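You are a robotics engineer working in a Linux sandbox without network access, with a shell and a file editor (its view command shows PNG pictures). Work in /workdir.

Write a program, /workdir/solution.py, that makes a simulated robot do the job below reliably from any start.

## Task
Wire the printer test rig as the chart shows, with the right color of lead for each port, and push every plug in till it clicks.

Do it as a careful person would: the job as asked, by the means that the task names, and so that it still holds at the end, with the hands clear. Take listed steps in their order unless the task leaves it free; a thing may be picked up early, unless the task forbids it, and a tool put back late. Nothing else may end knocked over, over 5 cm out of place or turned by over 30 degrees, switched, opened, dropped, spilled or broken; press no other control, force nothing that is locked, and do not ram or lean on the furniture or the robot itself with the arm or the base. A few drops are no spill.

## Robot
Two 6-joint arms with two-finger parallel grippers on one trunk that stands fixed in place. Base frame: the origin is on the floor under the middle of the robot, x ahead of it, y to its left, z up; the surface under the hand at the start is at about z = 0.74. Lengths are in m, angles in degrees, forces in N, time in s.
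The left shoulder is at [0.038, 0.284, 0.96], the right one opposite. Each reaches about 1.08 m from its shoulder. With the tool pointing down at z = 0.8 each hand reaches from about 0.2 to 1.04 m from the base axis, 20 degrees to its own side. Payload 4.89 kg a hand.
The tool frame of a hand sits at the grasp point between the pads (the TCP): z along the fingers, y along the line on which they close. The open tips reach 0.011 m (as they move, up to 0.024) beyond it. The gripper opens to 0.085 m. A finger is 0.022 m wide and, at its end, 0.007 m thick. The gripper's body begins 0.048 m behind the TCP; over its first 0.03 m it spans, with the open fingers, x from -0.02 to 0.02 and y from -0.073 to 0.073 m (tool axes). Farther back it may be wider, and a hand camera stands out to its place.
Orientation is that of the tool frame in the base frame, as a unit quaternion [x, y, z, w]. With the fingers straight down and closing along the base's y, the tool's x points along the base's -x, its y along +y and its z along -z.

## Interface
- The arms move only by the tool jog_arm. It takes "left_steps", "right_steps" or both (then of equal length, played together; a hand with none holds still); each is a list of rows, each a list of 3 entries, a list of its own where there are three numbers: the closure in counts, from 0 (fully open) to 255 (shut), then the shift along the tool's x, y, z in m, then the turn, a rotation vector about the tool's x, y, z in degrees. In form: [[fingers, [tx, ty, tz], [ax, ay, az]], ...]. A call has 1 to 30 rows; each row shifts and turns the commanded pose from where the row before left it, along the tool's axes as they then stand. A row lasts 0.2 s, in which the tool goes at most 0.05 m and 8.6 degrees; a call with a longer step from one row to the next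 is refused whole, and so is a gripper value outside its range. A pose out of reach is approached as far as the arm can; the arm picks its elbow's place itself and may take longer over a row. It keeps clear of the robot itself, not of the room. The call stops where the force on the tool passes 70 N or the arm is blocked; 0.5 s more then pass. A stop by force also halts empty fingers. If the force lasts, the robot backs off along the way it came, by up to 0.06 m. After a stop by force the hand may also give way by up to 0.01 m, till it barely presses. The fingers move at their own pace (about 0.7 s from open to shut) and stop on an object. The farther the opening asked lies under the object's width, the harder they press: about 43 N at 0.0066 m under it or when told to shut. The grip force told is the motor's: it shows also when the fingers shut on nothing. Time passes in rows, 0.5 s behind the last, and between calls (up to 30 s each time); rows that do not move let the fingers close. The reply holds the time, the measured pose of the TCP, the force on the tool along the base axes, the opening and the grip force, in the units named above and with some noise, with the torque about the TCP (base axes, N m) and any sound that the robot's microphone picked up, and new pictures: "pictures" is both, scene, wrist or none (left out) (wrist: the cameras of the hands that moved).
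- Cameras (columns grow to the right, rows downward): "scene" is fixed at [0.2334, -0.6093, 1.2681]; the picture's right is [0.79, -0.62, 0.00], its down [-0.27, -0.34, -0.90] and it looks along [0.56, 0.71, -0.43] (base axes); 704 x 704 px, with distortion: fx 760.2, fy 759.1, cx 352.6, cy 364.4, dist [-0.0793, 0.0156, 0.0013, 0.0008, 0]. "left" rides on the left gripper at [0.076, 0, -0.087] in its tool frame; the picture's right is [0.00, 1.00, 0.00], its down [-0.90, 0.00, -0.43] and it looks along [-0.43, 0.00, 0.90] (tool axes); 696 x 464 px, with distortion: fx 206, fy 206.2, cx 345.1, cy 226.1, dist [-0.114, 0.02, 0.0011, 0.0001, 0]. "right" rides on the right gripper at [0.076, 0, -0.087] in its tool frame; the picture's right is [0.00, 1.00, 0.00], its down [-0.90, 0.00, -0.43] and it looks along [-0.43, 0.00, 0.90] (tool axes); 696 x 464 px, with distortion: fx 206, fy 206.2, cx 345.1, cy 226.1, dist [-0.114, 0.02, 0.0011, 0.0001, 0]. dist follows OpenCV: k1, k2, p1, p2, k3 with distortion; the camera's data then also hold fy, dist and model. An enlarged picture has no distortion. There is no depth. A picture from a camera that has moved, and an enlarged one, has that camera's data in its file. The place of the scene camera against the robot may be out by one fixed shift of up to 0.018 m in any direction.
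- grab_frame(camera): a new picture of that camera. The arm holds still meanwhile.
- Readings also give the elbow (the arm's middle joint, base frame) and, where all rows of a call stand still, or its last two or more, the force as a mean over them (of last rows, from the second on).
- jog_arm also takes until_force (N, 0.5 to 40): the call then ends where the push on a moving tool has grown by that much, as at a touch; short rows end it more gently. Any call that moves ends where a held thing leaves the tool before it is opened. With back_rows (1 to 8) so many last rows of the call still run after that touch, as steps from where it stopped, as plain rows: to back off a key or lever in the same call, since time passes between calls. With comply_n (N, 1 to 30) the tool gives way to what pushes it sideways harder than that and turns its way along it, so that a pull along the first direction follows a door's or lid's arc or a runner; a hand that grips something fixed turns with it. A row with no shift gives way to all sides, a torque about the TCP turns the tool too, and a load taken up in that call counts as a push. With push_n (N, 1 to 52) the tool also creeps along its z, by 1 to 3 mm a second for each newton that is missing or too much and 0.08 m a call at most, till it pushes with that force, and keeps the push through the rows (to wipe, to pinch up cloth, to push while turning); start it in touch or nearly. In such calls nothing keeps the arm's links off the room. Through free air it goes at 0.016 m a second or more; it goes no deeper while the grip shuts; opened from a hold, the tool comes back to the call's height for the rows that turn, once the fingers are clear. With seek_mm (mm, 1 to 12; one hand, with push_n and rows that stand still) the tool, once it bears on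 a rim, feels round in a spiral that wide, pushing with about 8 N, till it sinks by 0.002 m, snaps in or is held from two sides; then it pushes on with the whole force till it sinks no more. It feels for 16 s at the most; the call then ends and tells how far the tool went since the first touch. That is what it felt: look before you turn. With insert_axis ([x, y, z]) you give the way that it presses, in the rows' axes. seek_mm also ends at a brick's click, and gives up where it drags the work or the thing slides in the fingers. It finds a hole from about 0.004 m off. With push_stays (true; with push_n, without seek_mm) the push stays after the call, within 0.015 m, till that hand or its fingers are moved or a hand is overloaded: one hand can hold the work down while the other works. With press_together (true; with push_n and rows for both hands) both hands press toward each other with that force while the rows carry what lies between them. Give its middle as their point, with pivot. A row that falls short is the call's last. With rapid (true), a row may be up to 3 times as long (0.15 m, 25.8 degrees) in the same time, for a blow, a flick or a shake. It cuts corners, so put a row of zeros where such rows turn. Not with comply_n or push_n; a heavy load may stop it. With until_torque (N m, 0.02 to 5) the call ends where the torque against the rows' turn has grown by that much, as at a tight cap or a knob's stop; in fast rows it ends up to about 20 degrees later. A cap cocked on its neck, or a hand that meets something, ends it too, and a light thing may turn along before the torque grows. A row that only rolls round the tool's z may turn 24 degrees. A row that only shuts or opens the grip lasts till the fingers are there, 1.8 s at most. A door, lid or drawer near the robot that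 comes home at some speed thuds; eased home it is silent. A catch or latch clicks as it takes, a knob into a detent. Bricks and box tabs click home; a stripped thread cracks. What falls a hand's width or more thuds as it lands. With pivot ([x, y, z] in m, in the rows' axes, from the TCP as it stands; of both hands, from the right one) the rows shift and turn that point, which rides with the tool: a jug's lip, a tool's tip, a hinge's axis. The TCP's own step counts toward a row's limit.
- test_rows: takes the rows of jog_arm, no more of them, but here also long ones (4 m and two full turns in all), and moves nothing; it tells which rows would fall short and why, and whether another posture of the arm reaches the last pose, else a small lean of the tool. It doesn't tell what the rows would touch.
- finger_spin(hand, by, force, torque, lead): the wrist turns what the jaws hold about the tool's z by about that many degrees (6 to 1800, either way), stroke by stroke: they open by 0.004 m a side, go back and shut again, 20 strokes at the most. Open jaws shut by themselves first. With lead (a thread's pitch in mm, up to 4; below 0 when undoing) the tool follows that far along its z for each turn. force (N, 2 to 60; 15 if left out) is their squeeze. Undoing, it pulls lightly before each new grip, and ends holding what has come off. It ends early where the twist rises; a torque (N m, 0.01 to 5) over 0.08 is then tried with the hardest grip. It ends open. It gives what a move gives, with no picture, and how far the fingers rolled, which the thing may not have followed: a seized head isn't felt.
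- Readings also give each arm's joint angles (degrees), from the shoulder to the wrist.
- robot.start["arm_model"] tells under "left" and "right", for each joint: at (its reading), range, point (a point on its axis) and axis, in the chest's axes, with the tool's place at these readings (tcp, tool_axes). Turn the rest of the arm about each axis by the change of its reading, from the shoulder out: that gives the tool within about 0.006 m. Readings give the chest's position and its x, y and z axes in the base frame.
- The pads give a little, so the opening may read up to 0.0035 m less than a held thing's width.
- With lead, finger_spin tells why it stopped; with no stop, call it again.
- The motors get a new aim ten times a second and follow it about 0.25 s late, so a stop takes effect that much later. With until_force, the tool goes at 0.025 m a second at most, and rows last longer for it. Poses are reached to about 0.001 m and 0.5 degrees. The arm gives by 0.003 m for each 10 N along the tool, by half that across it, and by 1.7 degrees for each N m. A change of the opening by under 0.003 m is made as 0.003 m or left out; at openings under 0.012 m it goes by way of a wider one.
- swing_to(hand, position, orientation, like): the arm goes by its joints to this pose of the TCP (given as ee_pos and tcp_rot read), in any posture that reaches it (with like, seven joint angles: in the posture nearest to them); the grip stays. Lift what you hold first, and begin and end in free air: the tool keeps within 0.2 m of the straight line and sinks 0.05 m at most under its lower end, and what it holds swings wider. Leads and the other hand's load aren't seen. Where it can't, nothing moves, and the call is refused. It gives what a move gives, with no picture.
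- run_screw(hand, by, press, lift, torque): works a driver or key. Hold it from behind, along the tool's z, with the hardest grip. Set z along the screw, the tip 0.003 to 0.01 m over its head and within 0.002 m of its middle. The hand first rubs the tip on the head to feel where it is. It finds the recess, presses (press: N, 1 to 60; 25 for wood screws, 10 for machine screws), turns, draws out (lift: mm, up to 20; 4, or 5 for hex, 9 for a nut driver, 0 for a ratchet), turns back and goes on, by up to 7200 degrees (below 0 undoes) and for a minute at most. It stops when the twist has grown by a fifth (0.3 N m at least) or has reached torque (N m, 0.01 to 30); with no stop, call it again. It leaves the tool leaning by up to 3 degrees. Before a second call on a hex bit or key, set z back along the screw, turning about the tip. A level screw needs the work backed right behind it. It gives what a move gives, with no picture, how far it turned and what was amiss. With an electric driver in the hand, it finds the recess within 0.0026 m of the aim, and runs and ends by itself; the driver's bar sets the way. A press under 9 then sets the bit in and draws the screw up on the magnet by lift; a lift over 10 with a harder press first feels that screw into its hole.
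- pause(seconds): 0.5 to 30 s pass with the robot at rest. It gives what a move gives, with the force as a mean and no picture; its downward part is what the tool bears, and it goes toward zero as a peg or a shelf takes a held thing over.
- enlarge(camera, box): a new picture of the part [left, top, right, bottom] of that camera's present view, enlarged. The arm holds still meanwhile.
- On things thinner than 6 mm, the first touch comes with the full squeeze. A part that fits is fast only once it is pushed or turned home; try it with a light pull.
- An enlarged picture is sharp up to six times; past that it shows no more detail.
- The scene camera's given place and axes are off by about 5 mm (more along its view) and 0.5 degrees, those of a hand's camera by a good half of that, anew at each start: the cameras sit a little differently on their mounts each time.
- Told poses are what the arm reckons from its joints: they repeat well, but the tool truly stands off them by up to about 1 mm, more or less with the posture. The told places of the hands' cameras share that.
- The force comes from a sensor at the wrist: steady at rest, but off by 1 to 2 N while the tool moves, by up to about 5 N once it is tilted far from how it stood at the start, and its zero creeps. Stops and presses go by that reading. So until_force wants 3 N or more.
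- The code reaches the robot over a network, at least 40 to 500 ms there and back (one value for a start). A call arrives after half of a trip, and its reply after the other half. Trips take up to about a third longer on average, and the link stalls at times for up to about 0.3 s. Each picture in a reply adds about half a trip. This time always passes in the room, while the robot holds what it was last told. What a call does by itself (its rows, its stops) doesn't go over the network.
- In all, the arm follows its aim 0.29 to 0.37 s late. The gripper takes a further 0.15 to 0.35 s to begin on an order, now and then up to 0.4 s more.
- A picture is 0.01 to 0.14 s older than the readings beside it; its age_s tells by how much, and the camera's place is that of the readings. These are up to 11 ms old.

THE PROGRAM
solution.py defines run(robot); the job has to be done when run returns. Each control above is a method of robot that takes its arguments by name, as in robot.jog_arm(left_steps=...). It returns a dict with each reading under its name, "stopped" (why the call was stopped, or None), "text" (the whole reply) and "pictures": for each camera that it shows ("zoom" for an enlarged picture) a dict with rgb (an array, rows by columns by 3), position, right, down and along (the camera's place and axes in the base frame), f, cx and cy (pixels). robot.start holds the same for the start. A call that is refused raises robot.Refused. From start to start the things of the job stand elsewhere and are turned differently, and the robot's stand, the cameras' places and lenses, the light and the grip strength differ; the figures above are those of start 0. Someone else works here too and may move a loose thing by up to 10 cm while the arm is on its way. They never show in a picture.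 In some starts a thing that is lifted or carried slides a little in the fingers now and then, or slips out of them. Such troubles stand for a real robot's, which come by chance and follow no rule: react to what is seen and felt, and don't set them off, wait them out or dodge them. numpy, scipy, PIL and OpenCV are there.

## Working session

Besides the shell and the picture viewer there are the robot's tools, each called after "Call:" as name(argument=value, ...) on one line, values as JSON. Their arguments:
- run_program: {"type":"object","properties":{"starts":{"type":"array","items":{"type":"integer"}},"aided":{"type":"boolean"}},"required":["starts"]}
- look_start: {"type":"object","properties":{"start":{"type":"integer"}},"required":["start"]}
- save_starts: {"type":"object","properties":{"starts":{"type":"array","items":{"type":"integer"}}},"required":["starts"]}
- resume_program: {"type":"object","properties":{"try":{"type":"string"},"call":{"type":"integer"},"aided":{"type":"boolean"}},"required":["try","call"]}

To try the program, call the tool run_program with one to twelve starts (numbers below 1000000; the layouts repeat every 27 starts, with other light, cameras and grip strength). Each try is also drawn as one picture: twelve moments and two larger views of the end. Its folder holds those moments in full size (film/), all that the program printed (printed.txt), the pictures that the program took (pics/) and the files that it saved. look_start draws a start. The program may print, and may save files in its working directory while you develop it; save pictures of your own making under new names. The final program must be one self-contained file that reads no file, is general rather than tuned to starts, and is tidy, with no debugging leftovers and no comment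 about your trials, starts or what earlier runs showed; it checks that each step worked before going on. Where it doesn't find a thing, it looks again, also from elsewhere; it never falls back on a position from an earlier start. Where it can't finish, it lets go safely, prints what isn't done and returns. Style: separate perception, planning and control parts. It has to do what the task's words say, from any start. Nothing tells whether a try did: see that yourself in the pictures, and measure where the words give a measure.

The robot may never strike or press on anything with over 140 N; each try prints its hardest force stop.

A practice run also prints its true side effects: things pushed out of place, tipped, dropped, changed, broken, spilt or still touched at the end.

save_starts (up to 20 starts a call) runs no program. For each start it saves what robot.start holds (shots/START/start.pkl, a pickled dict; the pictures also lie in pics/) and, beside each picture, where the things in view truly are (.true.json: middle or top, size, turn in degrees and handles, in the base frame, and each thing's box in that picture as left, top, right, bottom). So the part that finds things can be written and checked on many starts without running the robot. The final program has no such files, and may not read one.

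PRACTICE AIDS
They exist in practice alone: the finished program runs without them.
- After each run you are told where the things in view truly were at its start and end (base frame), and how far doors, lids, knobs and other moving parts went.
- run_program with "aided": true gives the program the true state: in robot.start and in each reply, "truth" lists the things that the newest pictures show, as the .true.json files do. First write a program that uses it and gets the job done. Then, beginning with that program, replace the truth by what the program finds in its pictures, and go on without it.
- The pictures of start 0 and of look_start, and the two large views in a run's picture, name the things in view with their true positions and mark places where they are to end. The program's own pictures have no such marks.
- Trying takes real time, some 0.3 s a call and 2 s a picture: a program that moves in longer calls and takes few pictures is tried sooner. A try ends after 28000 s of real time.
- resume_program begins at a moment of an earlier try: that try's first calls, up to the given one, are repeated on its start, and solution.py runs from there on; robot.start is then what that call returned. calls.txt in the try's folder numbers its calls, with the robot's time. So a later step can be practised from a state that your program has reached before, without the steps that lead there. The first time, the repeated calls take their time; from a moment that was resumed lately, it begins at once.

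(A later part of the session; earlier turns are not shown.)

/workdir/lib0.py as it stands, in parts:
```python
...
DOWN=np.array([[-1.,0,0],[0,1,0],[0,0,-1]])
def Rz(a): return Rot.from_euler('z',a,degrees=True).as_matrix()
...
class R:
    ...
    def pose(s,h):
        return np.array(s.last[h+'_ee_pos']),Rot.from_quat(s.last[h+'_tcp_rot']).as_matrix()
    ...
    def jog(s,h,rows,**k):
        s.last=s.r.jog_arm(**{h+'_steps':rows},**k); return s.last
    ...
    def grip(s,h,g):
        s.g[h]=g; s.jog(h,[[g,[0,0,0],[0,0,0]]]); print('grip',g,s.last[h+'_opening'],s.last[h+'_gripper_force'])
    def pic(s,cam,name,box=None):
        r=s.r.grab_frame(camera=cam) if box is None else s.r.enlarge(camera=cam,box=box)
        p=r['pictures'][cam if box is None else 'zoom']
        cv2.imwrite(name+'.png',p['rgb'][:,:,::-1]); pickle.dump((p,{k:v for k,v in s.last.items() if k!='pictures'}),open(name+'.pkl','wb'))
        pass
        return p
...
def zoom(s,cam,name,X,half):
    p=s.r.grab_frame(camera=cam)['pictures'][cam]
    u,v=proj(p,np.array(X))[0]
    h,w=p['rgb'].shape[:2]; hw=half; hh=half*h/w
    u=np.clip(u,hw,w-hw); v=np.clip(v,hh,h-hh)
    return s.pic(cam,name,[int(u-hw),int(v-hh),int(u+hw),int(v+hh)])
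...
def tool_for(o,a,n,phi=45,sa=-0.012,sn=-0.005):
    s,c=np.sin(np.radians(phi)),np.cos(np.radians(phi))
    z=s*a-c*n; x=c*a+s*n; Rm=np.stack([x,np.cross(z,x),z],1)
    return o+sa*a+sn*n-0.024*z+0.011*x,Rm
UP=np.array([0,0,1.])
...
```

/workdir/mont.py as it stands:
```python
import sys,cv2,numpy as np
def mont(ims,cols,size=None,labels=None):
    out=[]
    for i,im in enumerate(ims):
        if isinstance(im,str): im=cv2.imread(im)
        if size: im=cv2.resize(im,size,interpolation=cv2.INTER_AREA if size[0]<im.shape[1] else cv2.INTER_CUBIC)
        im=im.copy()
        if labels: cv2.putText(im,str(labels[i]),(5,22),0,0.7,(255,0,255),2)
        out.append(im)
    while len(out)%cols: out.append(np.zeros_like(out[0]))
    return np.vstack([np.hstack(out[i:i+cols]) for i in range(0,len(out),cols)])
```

View /workdir/v/a.jpg

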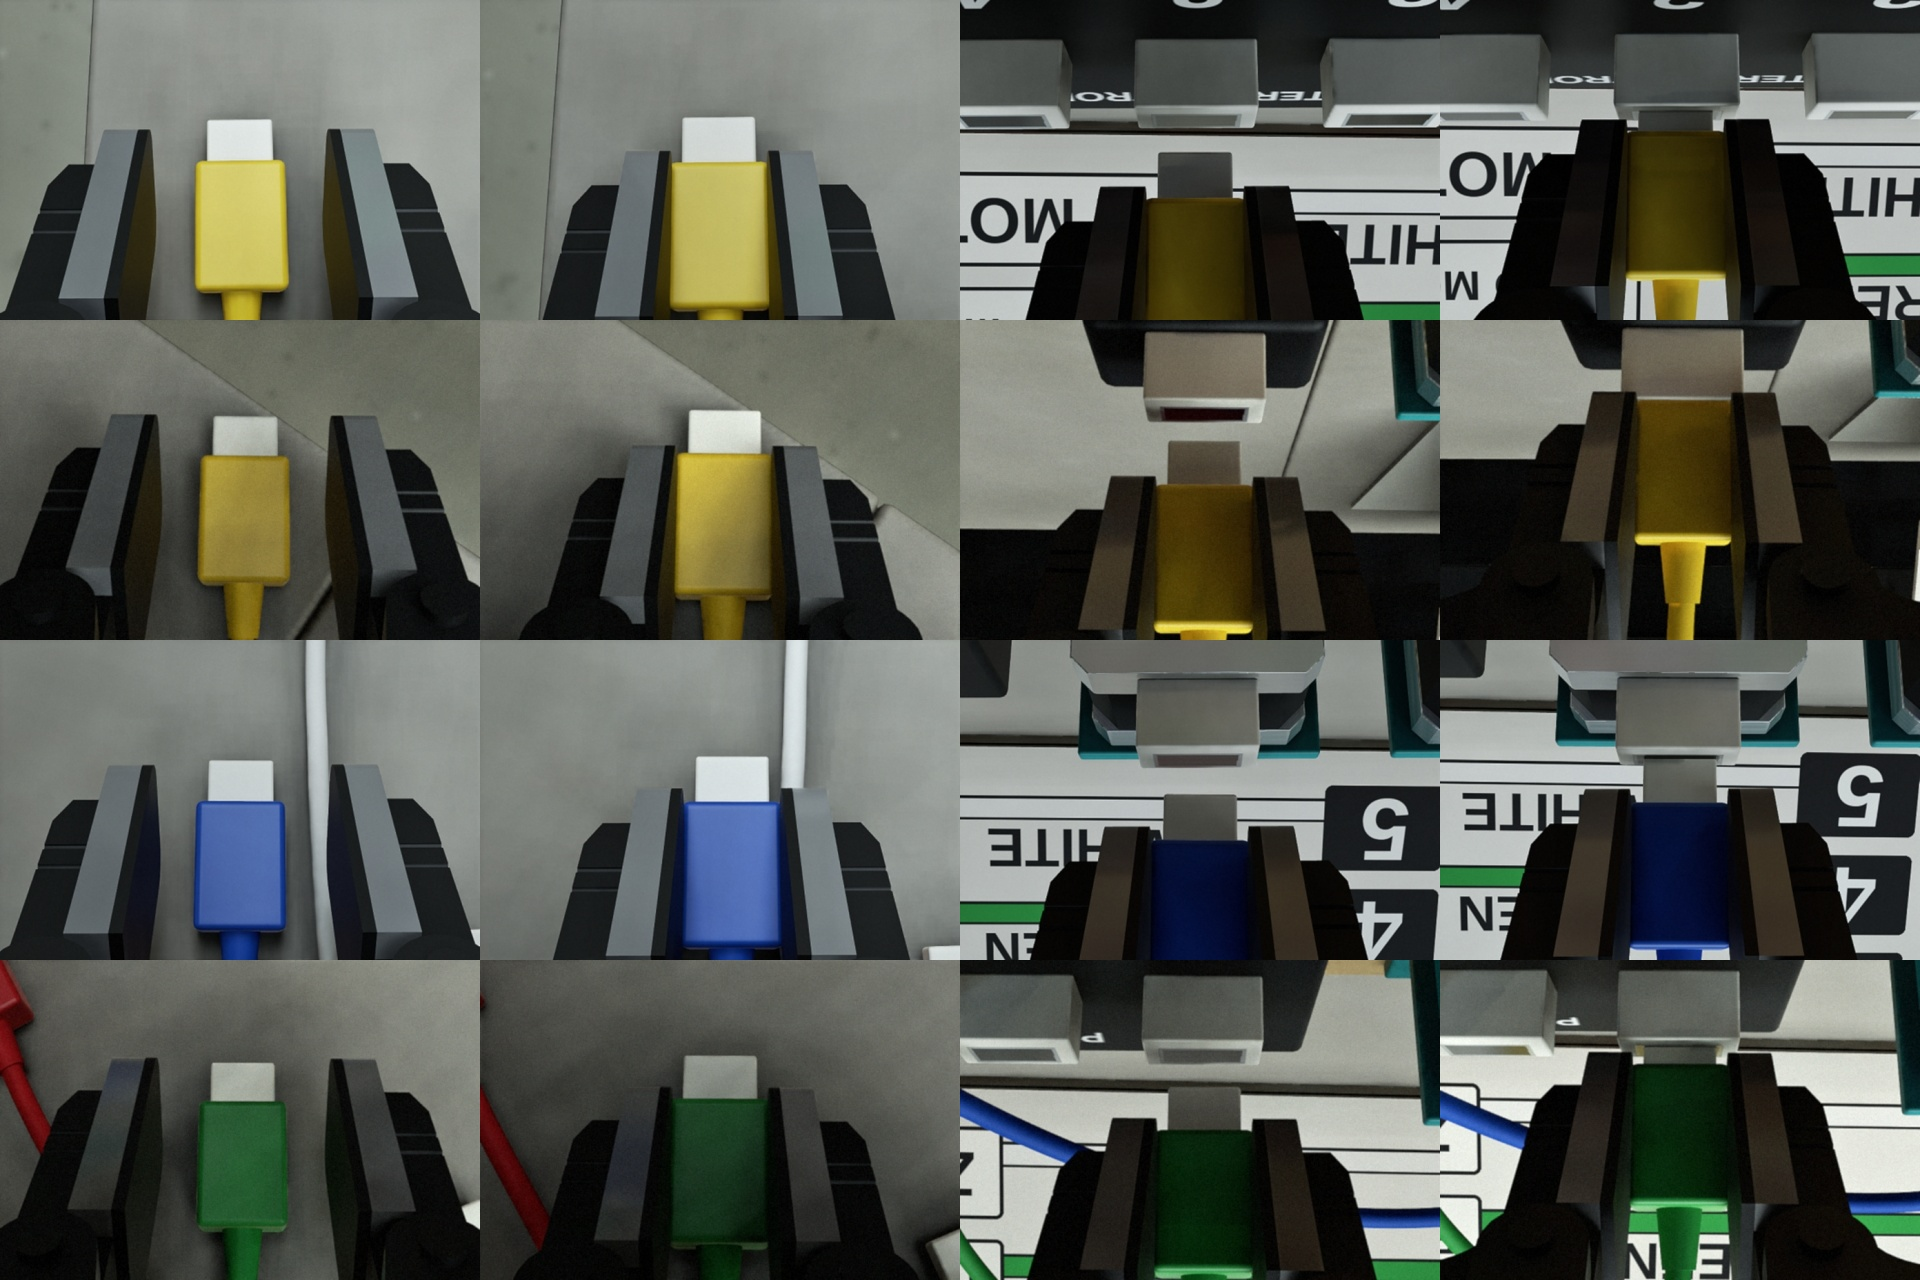

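View /workdir/v/b.jpg

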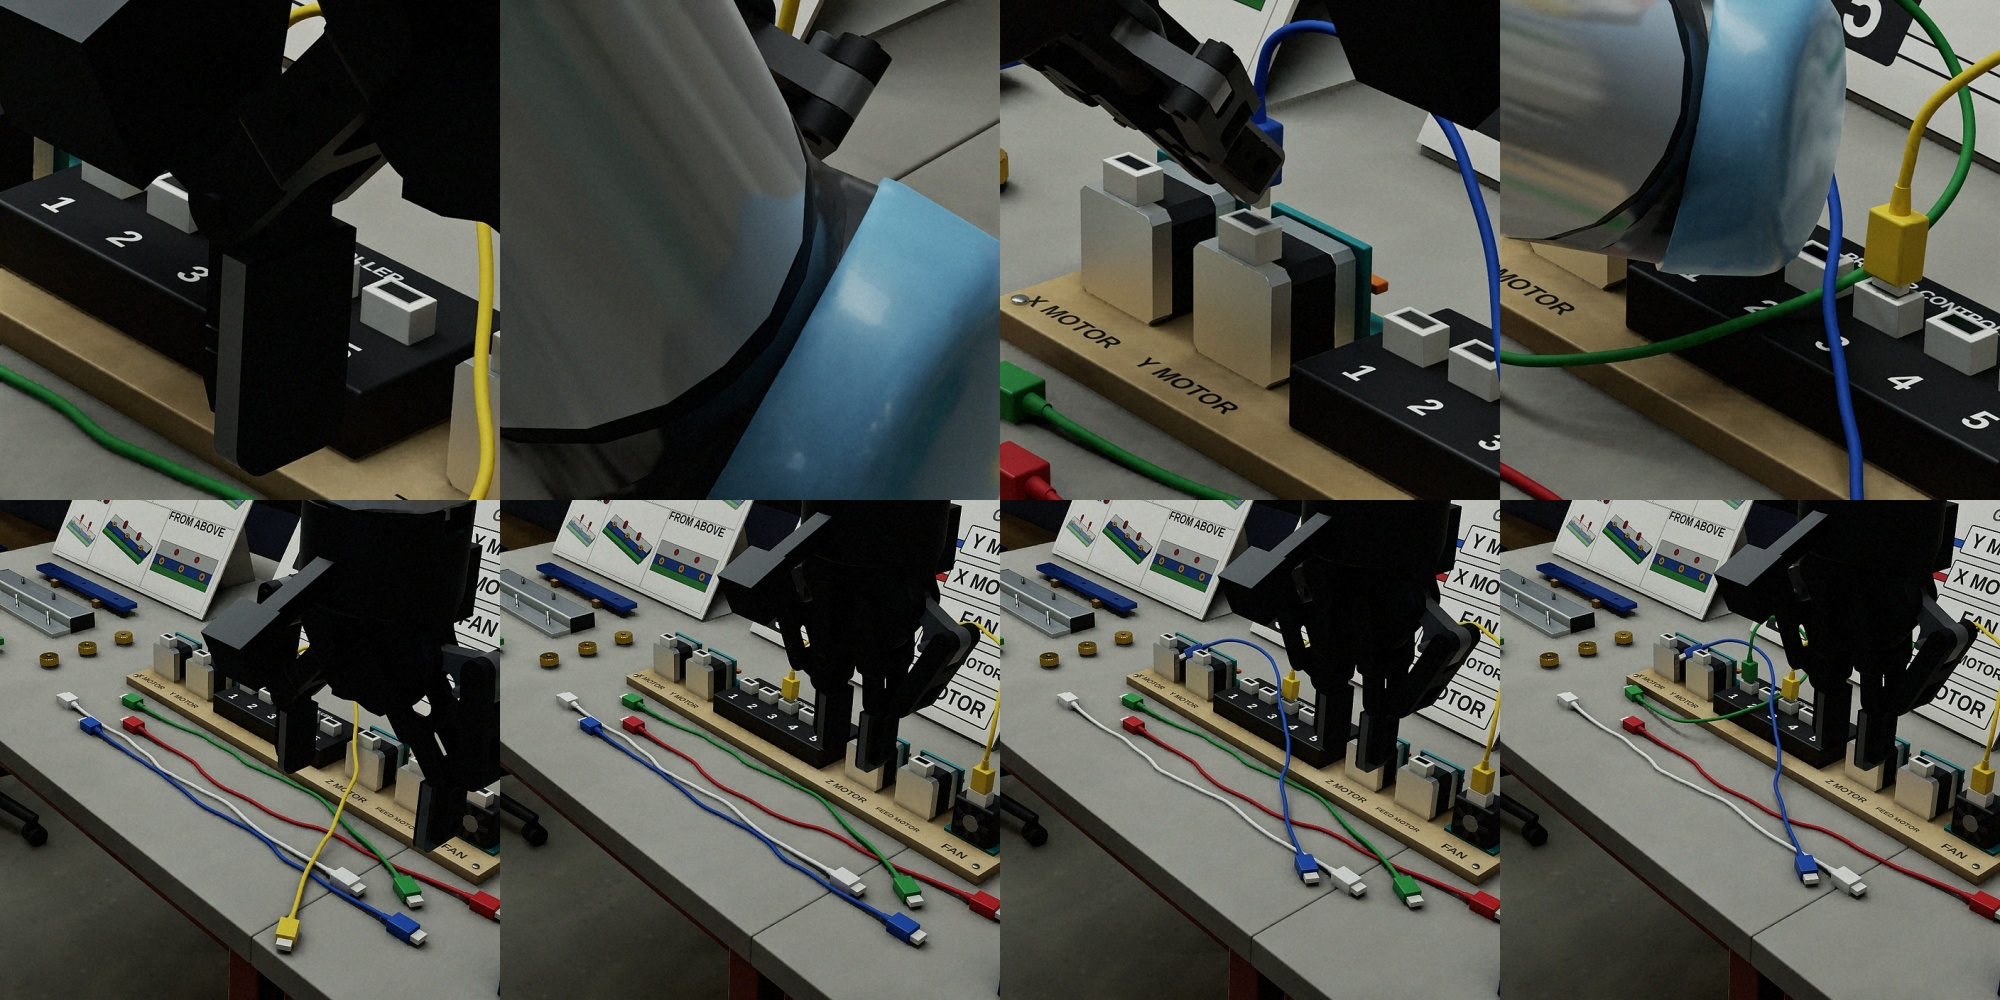

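View /workdir/runs/005_start0/film.png

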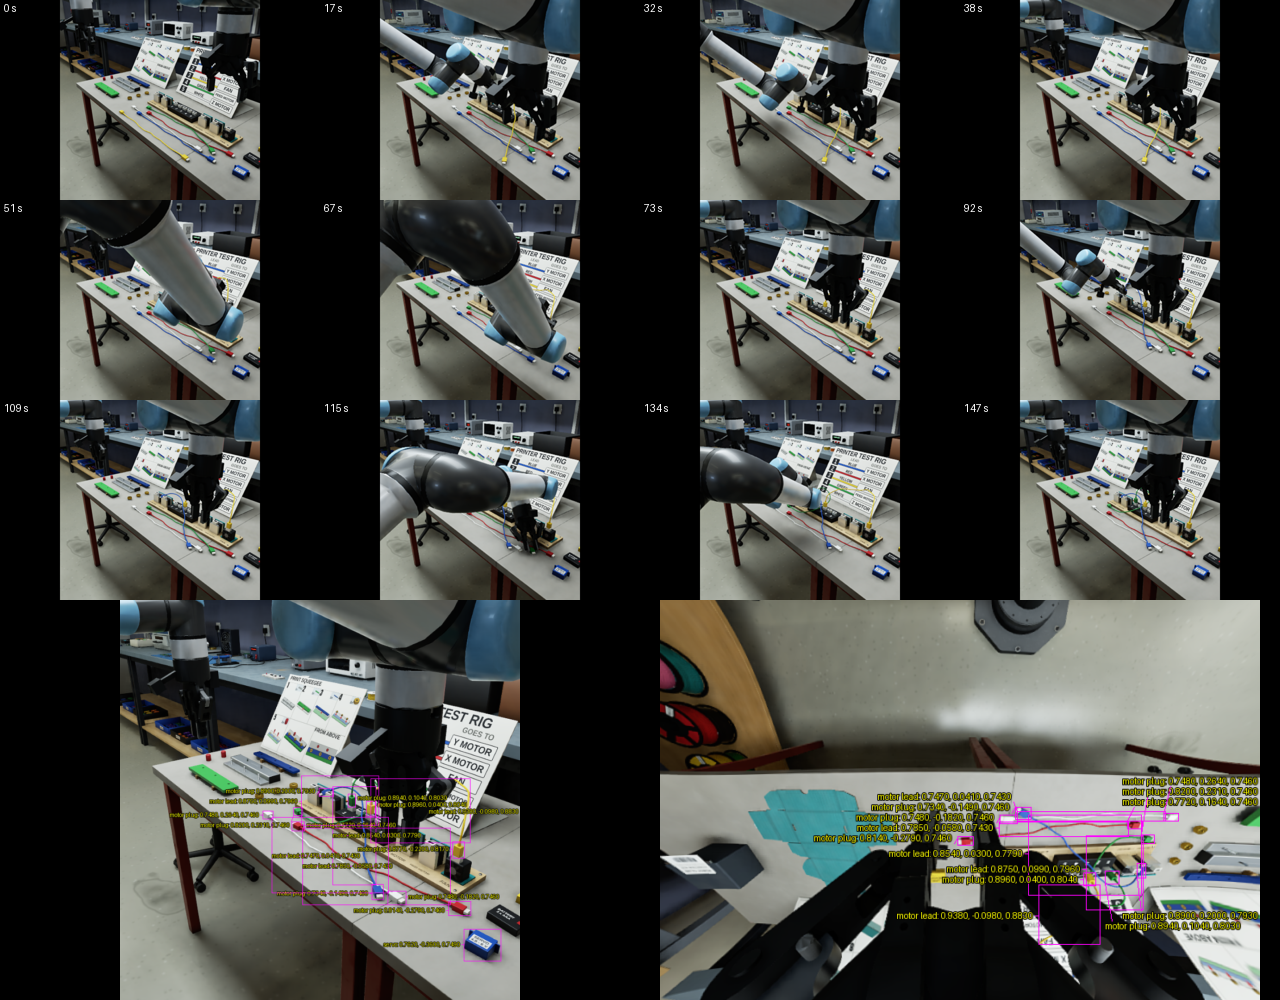

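```bash
cd /workdir; cat lib0.py > lib1.py; cat >> lib1.py <<'E'
class B(R):
    def __init__(s,robot):
        super().__init__(robot); s.cmd={h:s.pose(h) for h in ('left','right')}
    def sync(s,*hs):
        s.last=s.r.pause(seconds=0.6)
        for h in hs:
            p,Q=s.pose(h); c,C=s.cmd[h]
            print('  sync',h,p-c,Rot.from_matrix(C.T@Q).as_rotvec(degrees=True).round(2))
            s.cmd[h]=(p,Q)
    def mv(s,step=0.03,ang=7,opts={},**goal):
        n=1
        for h,(p,Q) in goal.items():
            c,C=s.cmd[h]; rv=Rot.from_matrix(C.T@Q).as_rotvec(degrees=True)
            n=max(n,int(np.ceil(max(np.linalg.norm(p-c)/step,np.linalg.norm(rv)/ang))))
        rows={}
        for h,(p,Q) in goal.items():
            c,C=s.cmd[h]; rv=Rot.from_matrix(C.T@Q).as_rotvec(degrees=True)
            rows[h]=[[s.g[h],((C@Rot.from_rotvec(rv*i/n,degrees=True).as_matrix()).T@(p-c)/n).tolist(),(rv/n).tolist()] for i in range(n)]
        for i in range(0,n,30):
            s.last=s.r.jog_arm(**{h+'_steps':v[i:i+30] for h,v in rows.items()},**opts)
            if s.last['stopped']: break
        for h,(p,Q) in goal.items():
            q,QQ=s.pose(h)
            print('mv',h,np.array(p),'err',q-p,np.linalg.norm(Rot.from_matrix(QQ.T@Q).as_rotvec(degrees=True)).round(2),'t',s.last['time'],'F',s.last[h+'_wrist_force'],'J',s.last[h+'_joint angles'],s.last[h+'_opening'])
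            s.cmd[h]=(np.array(p),Q)
        if s.last['stopped']: print('STOP',s.last['stopped']); s.sync(*goal)
def extra(rep): return [l for l in rep['text'].split('\n') if not l.startswith(('left','right','chest','time'))]
E
cat lib1.py > solution.py; cat >> solution.py <<'E'
SOCK={'X':[.877,.235,.806],'Y':[.877,.170,.806],'Z':[.877,-.09,.806],'E':[.877,-.155,.806],'F':[.877,-.22,.806]}
for i in range(5): SOCK[i+1]=[.8946,.104-.032*i,.788]
SG={'left':1,'right':-1}
def run(robot):
    r=B(robot)
    k=0
    plugs={}
    for li,sl,sr,off in [(2,3,'F',[0,0]),(3,4,'E',[0.002,0]),(1,'X',2,[-0.003,0.001]),(0,'Y',1,[0.001,0.003]),(4,5,'Z',[0,0])]:
        r.mv(left=([0.75,0.25,1.0],DOWN),right=([0.75,-0.25,1.0],DOWN))
        r.pic('left',f'o{k}',[120,40,570,340])
        for h,idx in [('left',3*li+1),('right',3*li+2)]:
            T=robot.grab_frame(camera=h)['truth']
            t0=robot.start['truth'][idx]
            t=min([t for t in T if t['name']=='motor plug'],key=lambda t:np.linalg.norm(np.array(t['centre'])-t0['centre']))
            print(t0,t)
            y=np.radians(t['yaw']); a=np.array([-np.sin(y),np.cos(y),0]); o=np.array(t['centre'])+0.0105*a
            p,Rm=tool_for(o,a,UP)
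            r.g[h]=180
            r.mv(**{h:(p+0.1*UP,Rm)})
            r.mv(**{h:(p+0.02*UP,Rm)})
            r.sync(h)
            r.mv(**{h:(p,Rm)},step=0.005,opts=dict(until_force=6))
            r.grip(h,255)
            r.mv(**{h:(p+0.04*UP-0.01*a,Rm)},step=0.02)
            r.mv(**{h:(p+0.08*UP-0.04*a,Rz(-90*SG[h])@DOWN)},step=0.02)
            r.zoom('scene',f'p{k}{h}a',[0.8,0.,0.8],300)
        yl,yr=SOCK[sl][1],SOCK[sr][1]; ym=(yl+yr)/2
        r.mv(**{h:([0.72,ym+SG[h]*0.15,0.98],Rz(-45*SG[h])@DOWN) for h in SG},step=0.02,ang=5)
        r.zoom('scene',f'p{k}b',[0.8,0.,0.9],300)
        _,Rm=tool_for(np.zeros(3),-UP,np.array([-1.,0,0]))
        r.mv(**{h:([0.76,ym+SG[h]*0.125,0.98],Rm) for h in SG},step=0.02,ang=5)
        r.zoom('scene',f'p{k}c',[0.8,0.,0.9],300)
        for h,s in [('left',sl),('right',sr)]:
            S=np.array(SOCK[s])+[off[0],off[1],0]
            p,Rm=tool_for(S,-UP,np.array([-1.,0,0]))
            if h=='left':
                r.mv(left=(p+0.12*UP,Rm),right=(np.array([0.85,yl-0.25,0.95]),Rm),step=0.02)
            else:
                r.mv(right=(p+0.10*UP,Rm),step=0.02)
            r.mv(**{h:(p+0.014*UP,Rm)},step=0.015)
            r.sync(h)
            r.mv(**{h:(p+0.012*UP,Rm)},step=0.01)
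            r.zoom(h,f'p{k}{h}d',S+0.01*UP,58)
            t=r.last['time']
            r.jog(h,[[255,[0,0,0],[0,0,0]]],push_n=26,seek_mm=5,insert_axis=(Rm.T@-UP).tolist())
            print('SEEK',r.last['time']-t,np.array(r.last[h+'_ee_pos'])-p,r.last[h+'_wrist_force'],r.last[h+'_moment'],r.last['stopped'],extra(r.last))
            r.sync(h)
            print(r.last[h+'_wrist_force'])
            r.zoom(h,f'p{k}{h}f',S+0.01*UP,58)
            r.grip(h,180)
            r.sync(h)
            q,Q=r.pose(h)
            r.mv(**{h:(q-0.05*Q[:,2],Q)},step=0.015)
            r.mv(**{h:(q+[-0.15,0,0.15],Q)})
            r.mv(**{h:([0.65,0.35*SG[h],1.0],Q)})
        r.pic('left',f'p{k}g')
        k+=1
    r.mv(left=([0.75,0.05,1.05],DOWN),right=([0.45,-0.25,1.1],DOWN))
    r.pic('left',f'o{k}',[120,40,570,340])
    r.zoom('scene',f'end',[0.9,0.,0.8],220)
E
```

```text
(no output)
```

Call:
run_program(starts=[0], aided=true)

```text
start 0: the program ran to its end; ended at 420 s after 300 calls; force stops 0; side effects: none; picture: runs/006_start0/film.png
truly, at the start (base frame, m): motor lead middle [0.734, -0.03, 0.743]; motor plug middle [0.733, 0.193, 0.746], turned 1.0 degrees; motor plug middle [0.738, -0.254, 0.746], turned -177.0 degrees; motor lead middle [0.785, -0.058, 0.743]; motor plug middle [0.772, 0.164, 0.746], turned 3.0 degrees; motor plug middle [0.814, -0.279, 0.746], turned -174.0 degrees; motor lead middle [0.672, 0.035, 0.743]; motor plug middle [0.67, 0.258, 0.746], turned 0.0 degrees; motor plug middle [0.673, -0.189, 0.746], turned -180.0 degrees; motor lead middle [0.817, -0.008, 0.743]; motor plug middle [0.806, 0.214, 0.746], turned 5.0 degrees; motor plug middle [0.779, -0.224, 0.746], turned 156.0 degrees; motor lead middle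 [0.747, 0.041, 0.743]; motor plug middle [0.747, 0.264, 0.746], turned 0.0 degrees; motor plug middle [0.747, -0.183, 0.746], turned -179.0 degrees; servo middle [0.762, -0.36, 0.749], turned -84.0 degrees
truly, at the end (base frame, m): motor lead middle [0.899, 0.126, 0.923]; motor plug middle [0.876, 0.17, 0.82], turned 90.0 degrees; motor plug middle [0.893, 0.104, 0.8], turned 90.0 degrees; motor lead middle [0.903, 0.147, 0.918]; motor plug middle [0.877, 0.235, 0.818], turned 91.0 degrees; motor plug middle [0.894, 0.071, 0.8], turned 92.0 degrees; motor lead middle [0.919, -0.091, 0.9]; motor plug middle [0.894, 0.039, 0.8], turned 90.0 degrees; motor plug middle [0.878, -0.22, 0.818], turned 91.0 degrees; motor lead middle [0.906, -0.072, 0.81]; motor plug middle [0.798, 0.06, 0.749], turned 23.0 degrees; motor plug middle [0.876, -0.155, 0.818], turned 90.0 degrees; motor lead middle [0.918, -0.055, 0.916]; motor plug middle [0.894, -0.024, 0.8], turned 90.0 degrees; motor plug middle [0.876, -0.09, 0.82], turned 90.0 degrees; knurled nut middle [0.79, 0.38, 0.747], turned -90.0 degrees
 snap', 'stopped in row 1 (left hand): it sank and bears again, or is held from two sides; the commanded pose is now the measured one']
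  sync left [-0.0022 -0.0002 -0.0111] [ 0.27 -3.77 -0.24]
[-0.3, -0.2, 2.1]
grip 180 0.0248 0.0
  sync left [ 0.0002  0.0002 -0.001 ] [0. 0. 0.]
mv left [ 0.8353 -0.0238  0.8421] err [ 0.0004  0.0001 -0.0004] 0.0 t 384.2 F [0.3, -0.2, -1.1] J [26.3, 58.1, 0.0, 72.5, 176.4, 109.2, 18.2] 0.0248
mv left [ 0.7229 -0.024   0.9591] err [ 0.001  -0.0003 -0.0001] 0.0 t 386.1 F [-0.6, 0.0, -1.2] J [30.8, 38.3, 0.0, 90.4, 173.3, 112.4, 21.6] 0.0248
mv left [0.65 0.35 1.  ] err [ 0.0013 -0.0005 -0.0001] 0.16 t 389.4 F [-0.3, 0.1, -0.4] J [-9.3, 9.2, 0.0, 129.6, 187.2, 82.7, -5.9] 0.0248
mv right [ 0.8573 -0.09    0.9272] err [-0.0003  0.0008 -0.0004] 0.14 t 392.1 F [2.0, 0.4, 2.6] J [16.9, 45.7, 0.0, 79.8, 169.1, 101.9, 12.1] 0.016
mv right [ 0.8573 -0.09    0.8412] err [-0.0004  0.0003 -0.0003] 0.14 t 393.9 F [1.6, 1.4, 2.9] J [16.9, 53.1, 0.0, 80.7, 177.5, 101.9, 12.1] 0.016
  sync right [-0.0004  0.0003 -0.0002] [-0.04  0.08 -0.11]
mv right [ 0.8573 -0.09    0.8392] err [ 0.0003 -0.0003 -0.0003] 0.14 t 396.0 F [1.7, 0.9, 2.8] J [16.8, 53.4, 0.0, 80.6, 177.6, 101.8, 12.0] 0.016
SEEK 10.600000000000023 [-0.0031 -0.0002 -0.0004] [0.8, 0.9, 4.6] [-0.06, 0.67, 0.01] stopped in row 1 (right hand): it sank and bears again, or is held from two sides; the commanded pose is now the measured one ['the right tool went since the first touch: [-0.003, 0.0, -0.0073]', 'stopped in row 1 (right hand): it sank and bears again, or is held from two sides; the commanded pose is now the measured one']
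  sync right [-0.003  -0.0002 -0.0124] [-0.17 -7.87  0.19]
[3.2, 2.0, 3.8]
grip 180 0.0248 0.1
  sync right [-0.0003  0.0002 -0.0006] [0. 0. 0.]
mv right [ 0.8141 -0.0901  0.8564] err [ 0.0005 -0.0007 -0.0003] 0.3 t 411.7 F [2.5, 1.1, 2.6] J [18.4, 50.7, 0.0, 90.6, 193.0, 104.4, 11.5] 0.0248
mv right [ 0.704  -0.09    0.9762] err [-0.0004 -0.0008 -0.0004] 0.3 t 413.6 F [2.3, 1.3, 2.1] J [22.2, 29.6, 0.0, 107.3, 188.0, 107.3, 13.9] 0.0248
mv right [ 0.65 -0.35  1.  ] err [-0.001  -0.0006 -0.0003] 0.36 t 416.0 F [2.2, 1.2, 2.4] J [-9.7, 10.9, 0.0, 131.8, 195.4, 81.9, -5.7] 0.0248
mv left [0.75 0.05 1.05] err [ 0.0015 -0.0012  0.0002] 0.23 t 419.9 F [0.4, -0.9, -0.2] J [18.4, 41.3, 0.0, 46.8, 88.3, 90.0, 18.4] 0.0248
mv right [ 0.45 -0.25  1.1 ] err [-0.0005 -0.0003 -0.0021] 0.26 t 419.9 F [-0.2, -0.4, 1.3] J [5.2, -12.0, 0.0, 107.3, 95.5, 90.0, 5.3] 0.0248
```

```bash
cd /workdir; grep -E -A1 "^(SEEK|STOP)" runs/006_start0/printed.txt | sed 's/stopped in row 1//g; s/the commanded pose is now the measured one//g'| cut -c1-330; grep -B3 "grip 255" runs/006_start0/printed.txt | grep -E "sync|grip" | head -30; python3 -c "
from mont import *
d='runs/006_start0/'
cv2.imwrite('v/a.jpg',mont([d+f'o{k}.png' for k in range(6)],3,(600,400)))
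cv2.imwrite('v/b.jpg',mont([d+f'p{k}{n}.png' for k in (0,3) for n in ['lefta','righta','b','c'] ],4,(450,450)))
"
```

```text
SEEK 9.5 [-0.0012 -0.0007  0.0006] [-1.3, -0.3, 2.2] [-0.04, -0.05, -0.05]  (left hand): it sank and bears again, or is held from two sides;  ['the left tool went since the first touch: [-0.001, -0.0007, -0.0071]', 'heard: snap', ' (left hand): it sank and bears again, or is held from two sides; ']
  sync left [-0.0012 -0.0007 -0.0114] [-0.94 -2.8  -0.48]
--
SEEK 4.700000000000003 [-0.0022 -0.0002 -0.0004] [-0.6, 2.4, 4.1] [-0.08, 0.47, -0.14]  (right hand): it sank and bears again, or is held from two sides;  ['the right tool went since the first touch: [-0.0018, 0.0003, -0.0084]', 'heard: snap', ' (right hand): it sank and bears again, or is held from two sides; ']
  sync right [-0.0022 -0.0002 -0.0124] [-0.21 -4.18  0.09]
--
STOP stopped in row 4 (left hand): the force on the tool changed by as much as was asked; the commanded pose now lies on the row's line, as far along as the tool got
  sync left [ 0.0009 -0.0004  0.0121] [-0.1  -0.12  0.13]
--
SEEK 8.700000000000003 [-0.0135 -0.0004 -0.0103] [-1.1, 1.1, 1.9] [-0.03, -0.01, 0.0]  (left hand): it sank and bears again, or is held from two sides;  ['the left tool went since the first touch: [-0.0128, -0.001, -0.0135]', ' (left hand): it sank and bears again, or is held from two sides; ']
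  sync left [-0.0134 -0.0004 -0.0223] [ 0.02 -9.   -0.26]
--
SEEK 5.5 [-0.0039  0.0001  0.0003] [1.7, 1.5, 5.4] [-0.09, 0.49, -0.14]  (right hand): it sank and bears again, or is held from two sides;  ['the right tool went since the first touch: [-0.0034, 0.0004, -0.0086]', 'heard: snap', ' (right hand): it sank and bears again, or is held from two sides; ']
  sync right [-0.0038  0.0001 -0.0117] [ 0.6  -4.03  0.25]
--
SEEK 8.400000000000006 [ 0.0026 -0.0014  0.0012] [-1.6, -0.2, 1.7] [-0.07, -0.06, -0.06]  (left hand): it sank and bears again, or is held from two sides;  ['the left tool went since the first touch: [0.0025, -0.0012, -0.0091]', 'heard: snap', ' (left hand): it sank and bears again, or is held from two sides; ']
  sync left [ 0.0026 -0.0014 -0.0108] [-0.67 -3.67 -0.72]
--
SEEK 6.199999999999989 [-0.0008 -0.0011  0.0012] [1.7, 1.1, 4.8] [-0.05, 0.5, -0.1]  (right hand): it sank and bears again, or is held from two sides;  ['the right tool went since the first touch: [-0.0006, -0.0017, -0.0093]', 'heard: snap', ' (right hand): it sank and bears again, or is held from two sides; ']
  sync right [-0.0008 -0.0011 -0.0109] [-0.58 -4.18 -0.5 ]
--
SEEK 15.800000000000011 [-0.006  -0.0028 -0.0008] [-0.1, 0.5, 0.0] [-0.06, 0.14, -0.09]  (left hand): it sank and bears again, or is held from two sides;  ['the left tool went since the first touch: [-0.006, -0.0024, -0.0095]', ' (left hand): it sank and bears again, or is held from two sides; ']
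  sync left [-0.006  -0.0028 -0.0128] [ 0.23 -8.9  -0.34]
--
SEEK 6.5 [-0.0028 -0.0028  0.0007] [0.3, 0.4, 5.5] [0.05, 0.4, -0.16]  (right hand): it sank and bears again, or is held from two sides;  ['the right tool went since the first touch: [-0.002, -0.0035, -0.0086]', 'heard: snap', ' (right hand): it sank and bears again, or is held from two sides; ']
  sync right [-0.0027 -0.0028 -0.0113] [ 0.21 -3.16 -0.09]
--
SEEK 4.599999999999966 [-0.0022 -0.0002  0.0009] [-1.1, -0.5, 2.1] [0.08, 0.05, 0.13]  (left hand): it sank and bears again, or is held from two sides;  ['the left tool went since the first touch: [-0.0016, 0.0003, -0.0084]', 'heard: snap', ' (left hand): it sank and bears again, or is held from two sides; ']
  sync left [-0.0022 -0.0002 -0.0111] [ 0.27 -3.77 -0.24]
--
SEEK 10.600000000000023 [-0.0031 -0.0002 -0.0004] [0.8, 0.9, 4.6] [-0.06, 0.67, 0.01]  (right hand): it sank and bears again, or is held from two sides;  ['the right tool went since the first touch: [-0.003, 0.0, -0.0073]', ' (right hand): it sank and bears again, or is held from two sides; ']
  sync right [-0.003  -0.0002 -0.0124] [-0.17 -7.87  0.19]
  sync left [ 0.      0.0006 -0.0001] [-0.21  0.08  0.09]
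grip 255 0.016 42.4
  sync right [ 0.     -0.0002 -0.    ] [-0.19 -0.21 -0.03]
grip 255 0.016 42.9
  sync left [ 0.0009 -0.0004  0.0121] [-0.1  -0.12  0.13]
grip 255 0.0 33.2
  sync right [-0.0001  0.0006  0.0003] [-0.4   0.03  0.03]
grip 255 0.016 42.6
  sync left [0.0013 0.0012 0.0005] [-0.04  0.19  0.26]
grip 255 0.016 42.8
  sync right [-0.0003  0.0002  0.0007] [-0.18  0.32 -0.1 ]
grip 255 0.016 42.7
  sync left [ 0.0018 -0.0001  0.0015] [-0.   -0.1  -0.14]
grip 255 0.016 42.7
  sync right [ 0.0006  0.0001 -0.0002] [-0.37  0.26 -0.12]
grip 255 0.016 42.7
  sync left [ 0.     -0.0005 -0.0011] [-0.04 -0.43 -0.17]
grip 255 0.016 42.4
  sync right [ 0.0004  0.0003 -0.0004] [-0.11 -0.1   0.15]
grip 255 0.016 43.3
```

View /workdir/v/a.jpg

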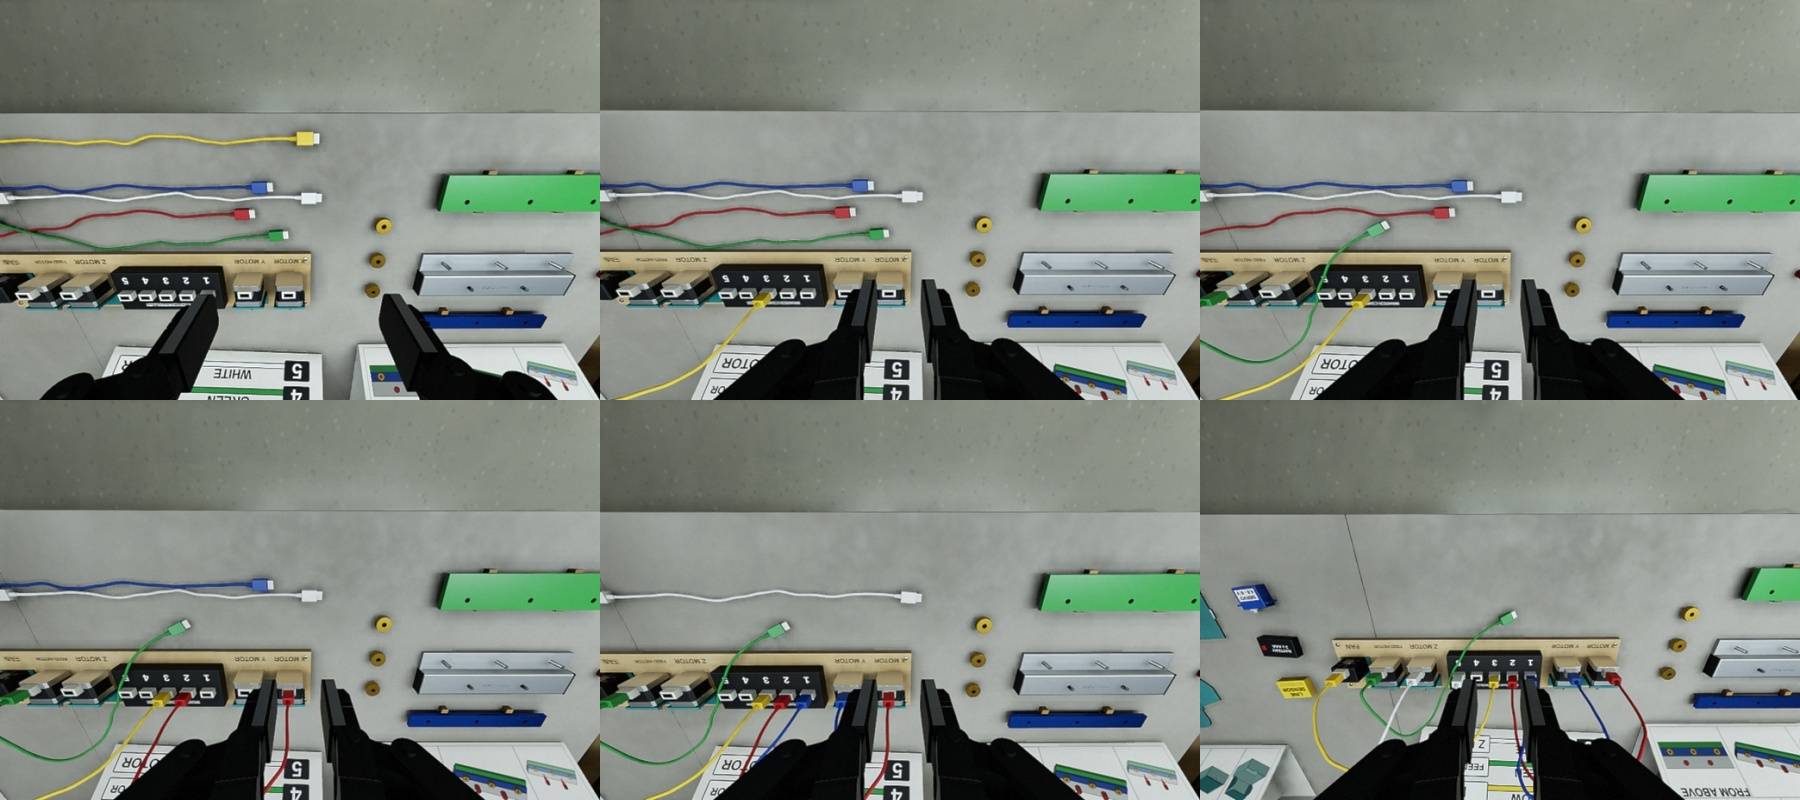

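View /workdir/v/b.jpg

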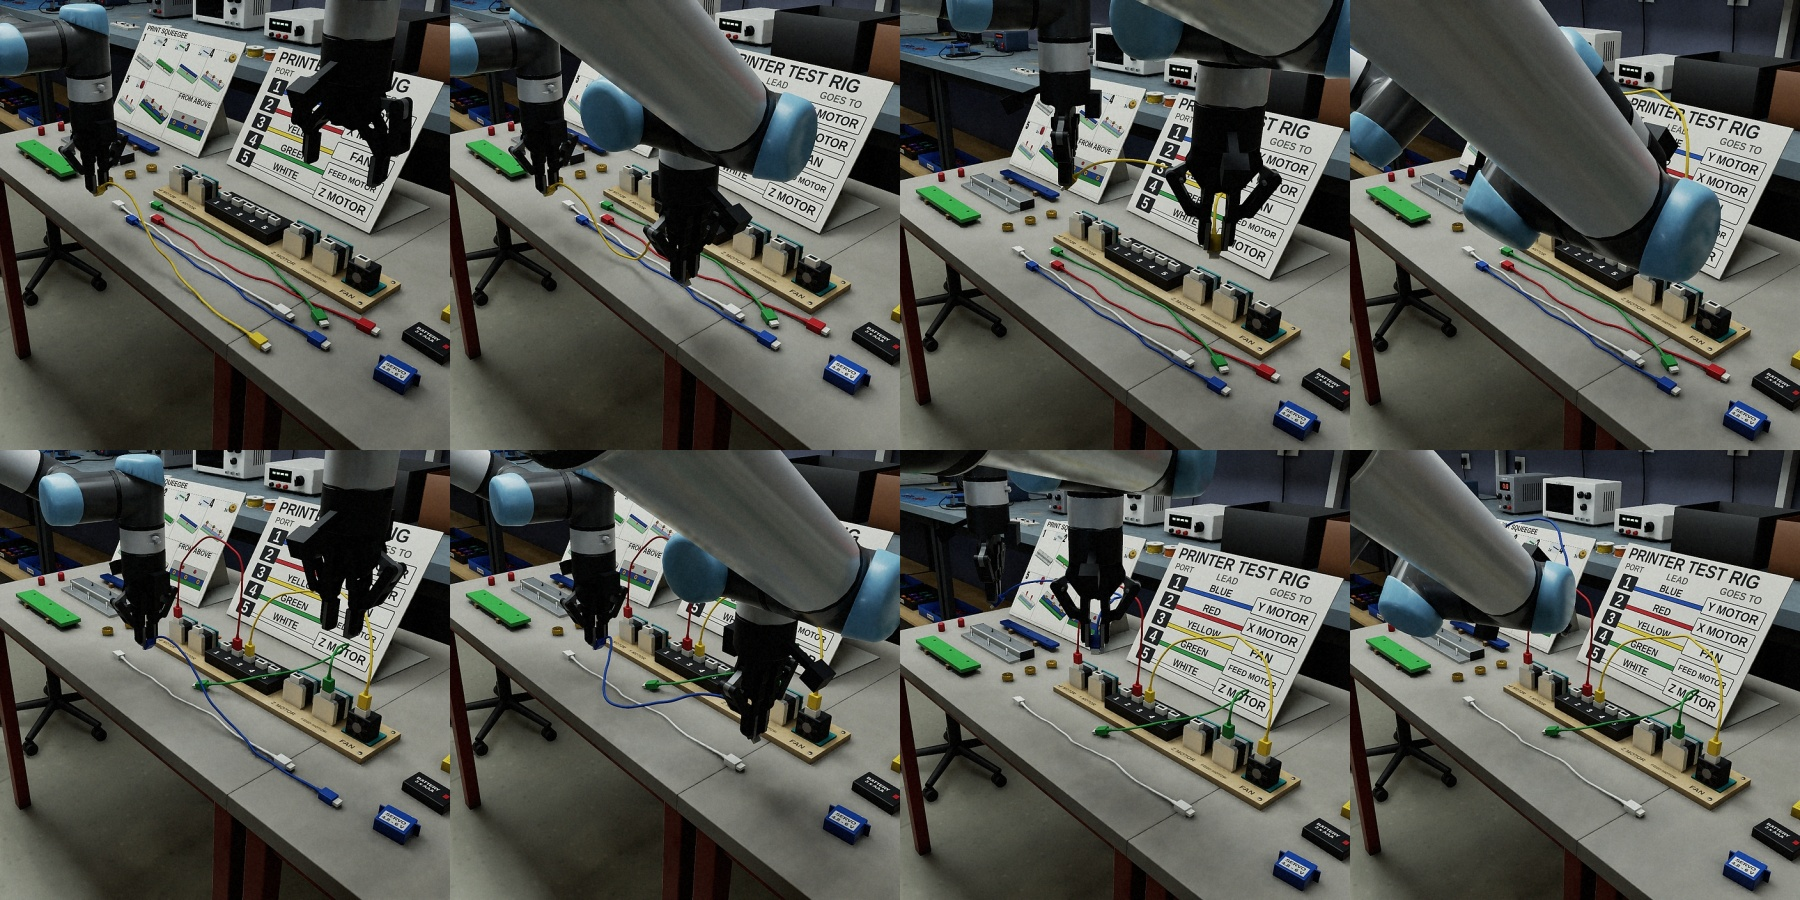

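```bash
cd /workdir; python3 -c "
from mont import *
d='runs/006_start0/'
cv2.imwrite('v/a.jpg',mont([d+f'p{k}{h}{n}.png' for k,h,n in [(3,'left','d'),(3,'left','f'),(2,'right','d'),(4,'left','d'),(4,'right','d'),(4,'right','f')]],3))
"
```

```text
(no output)
```

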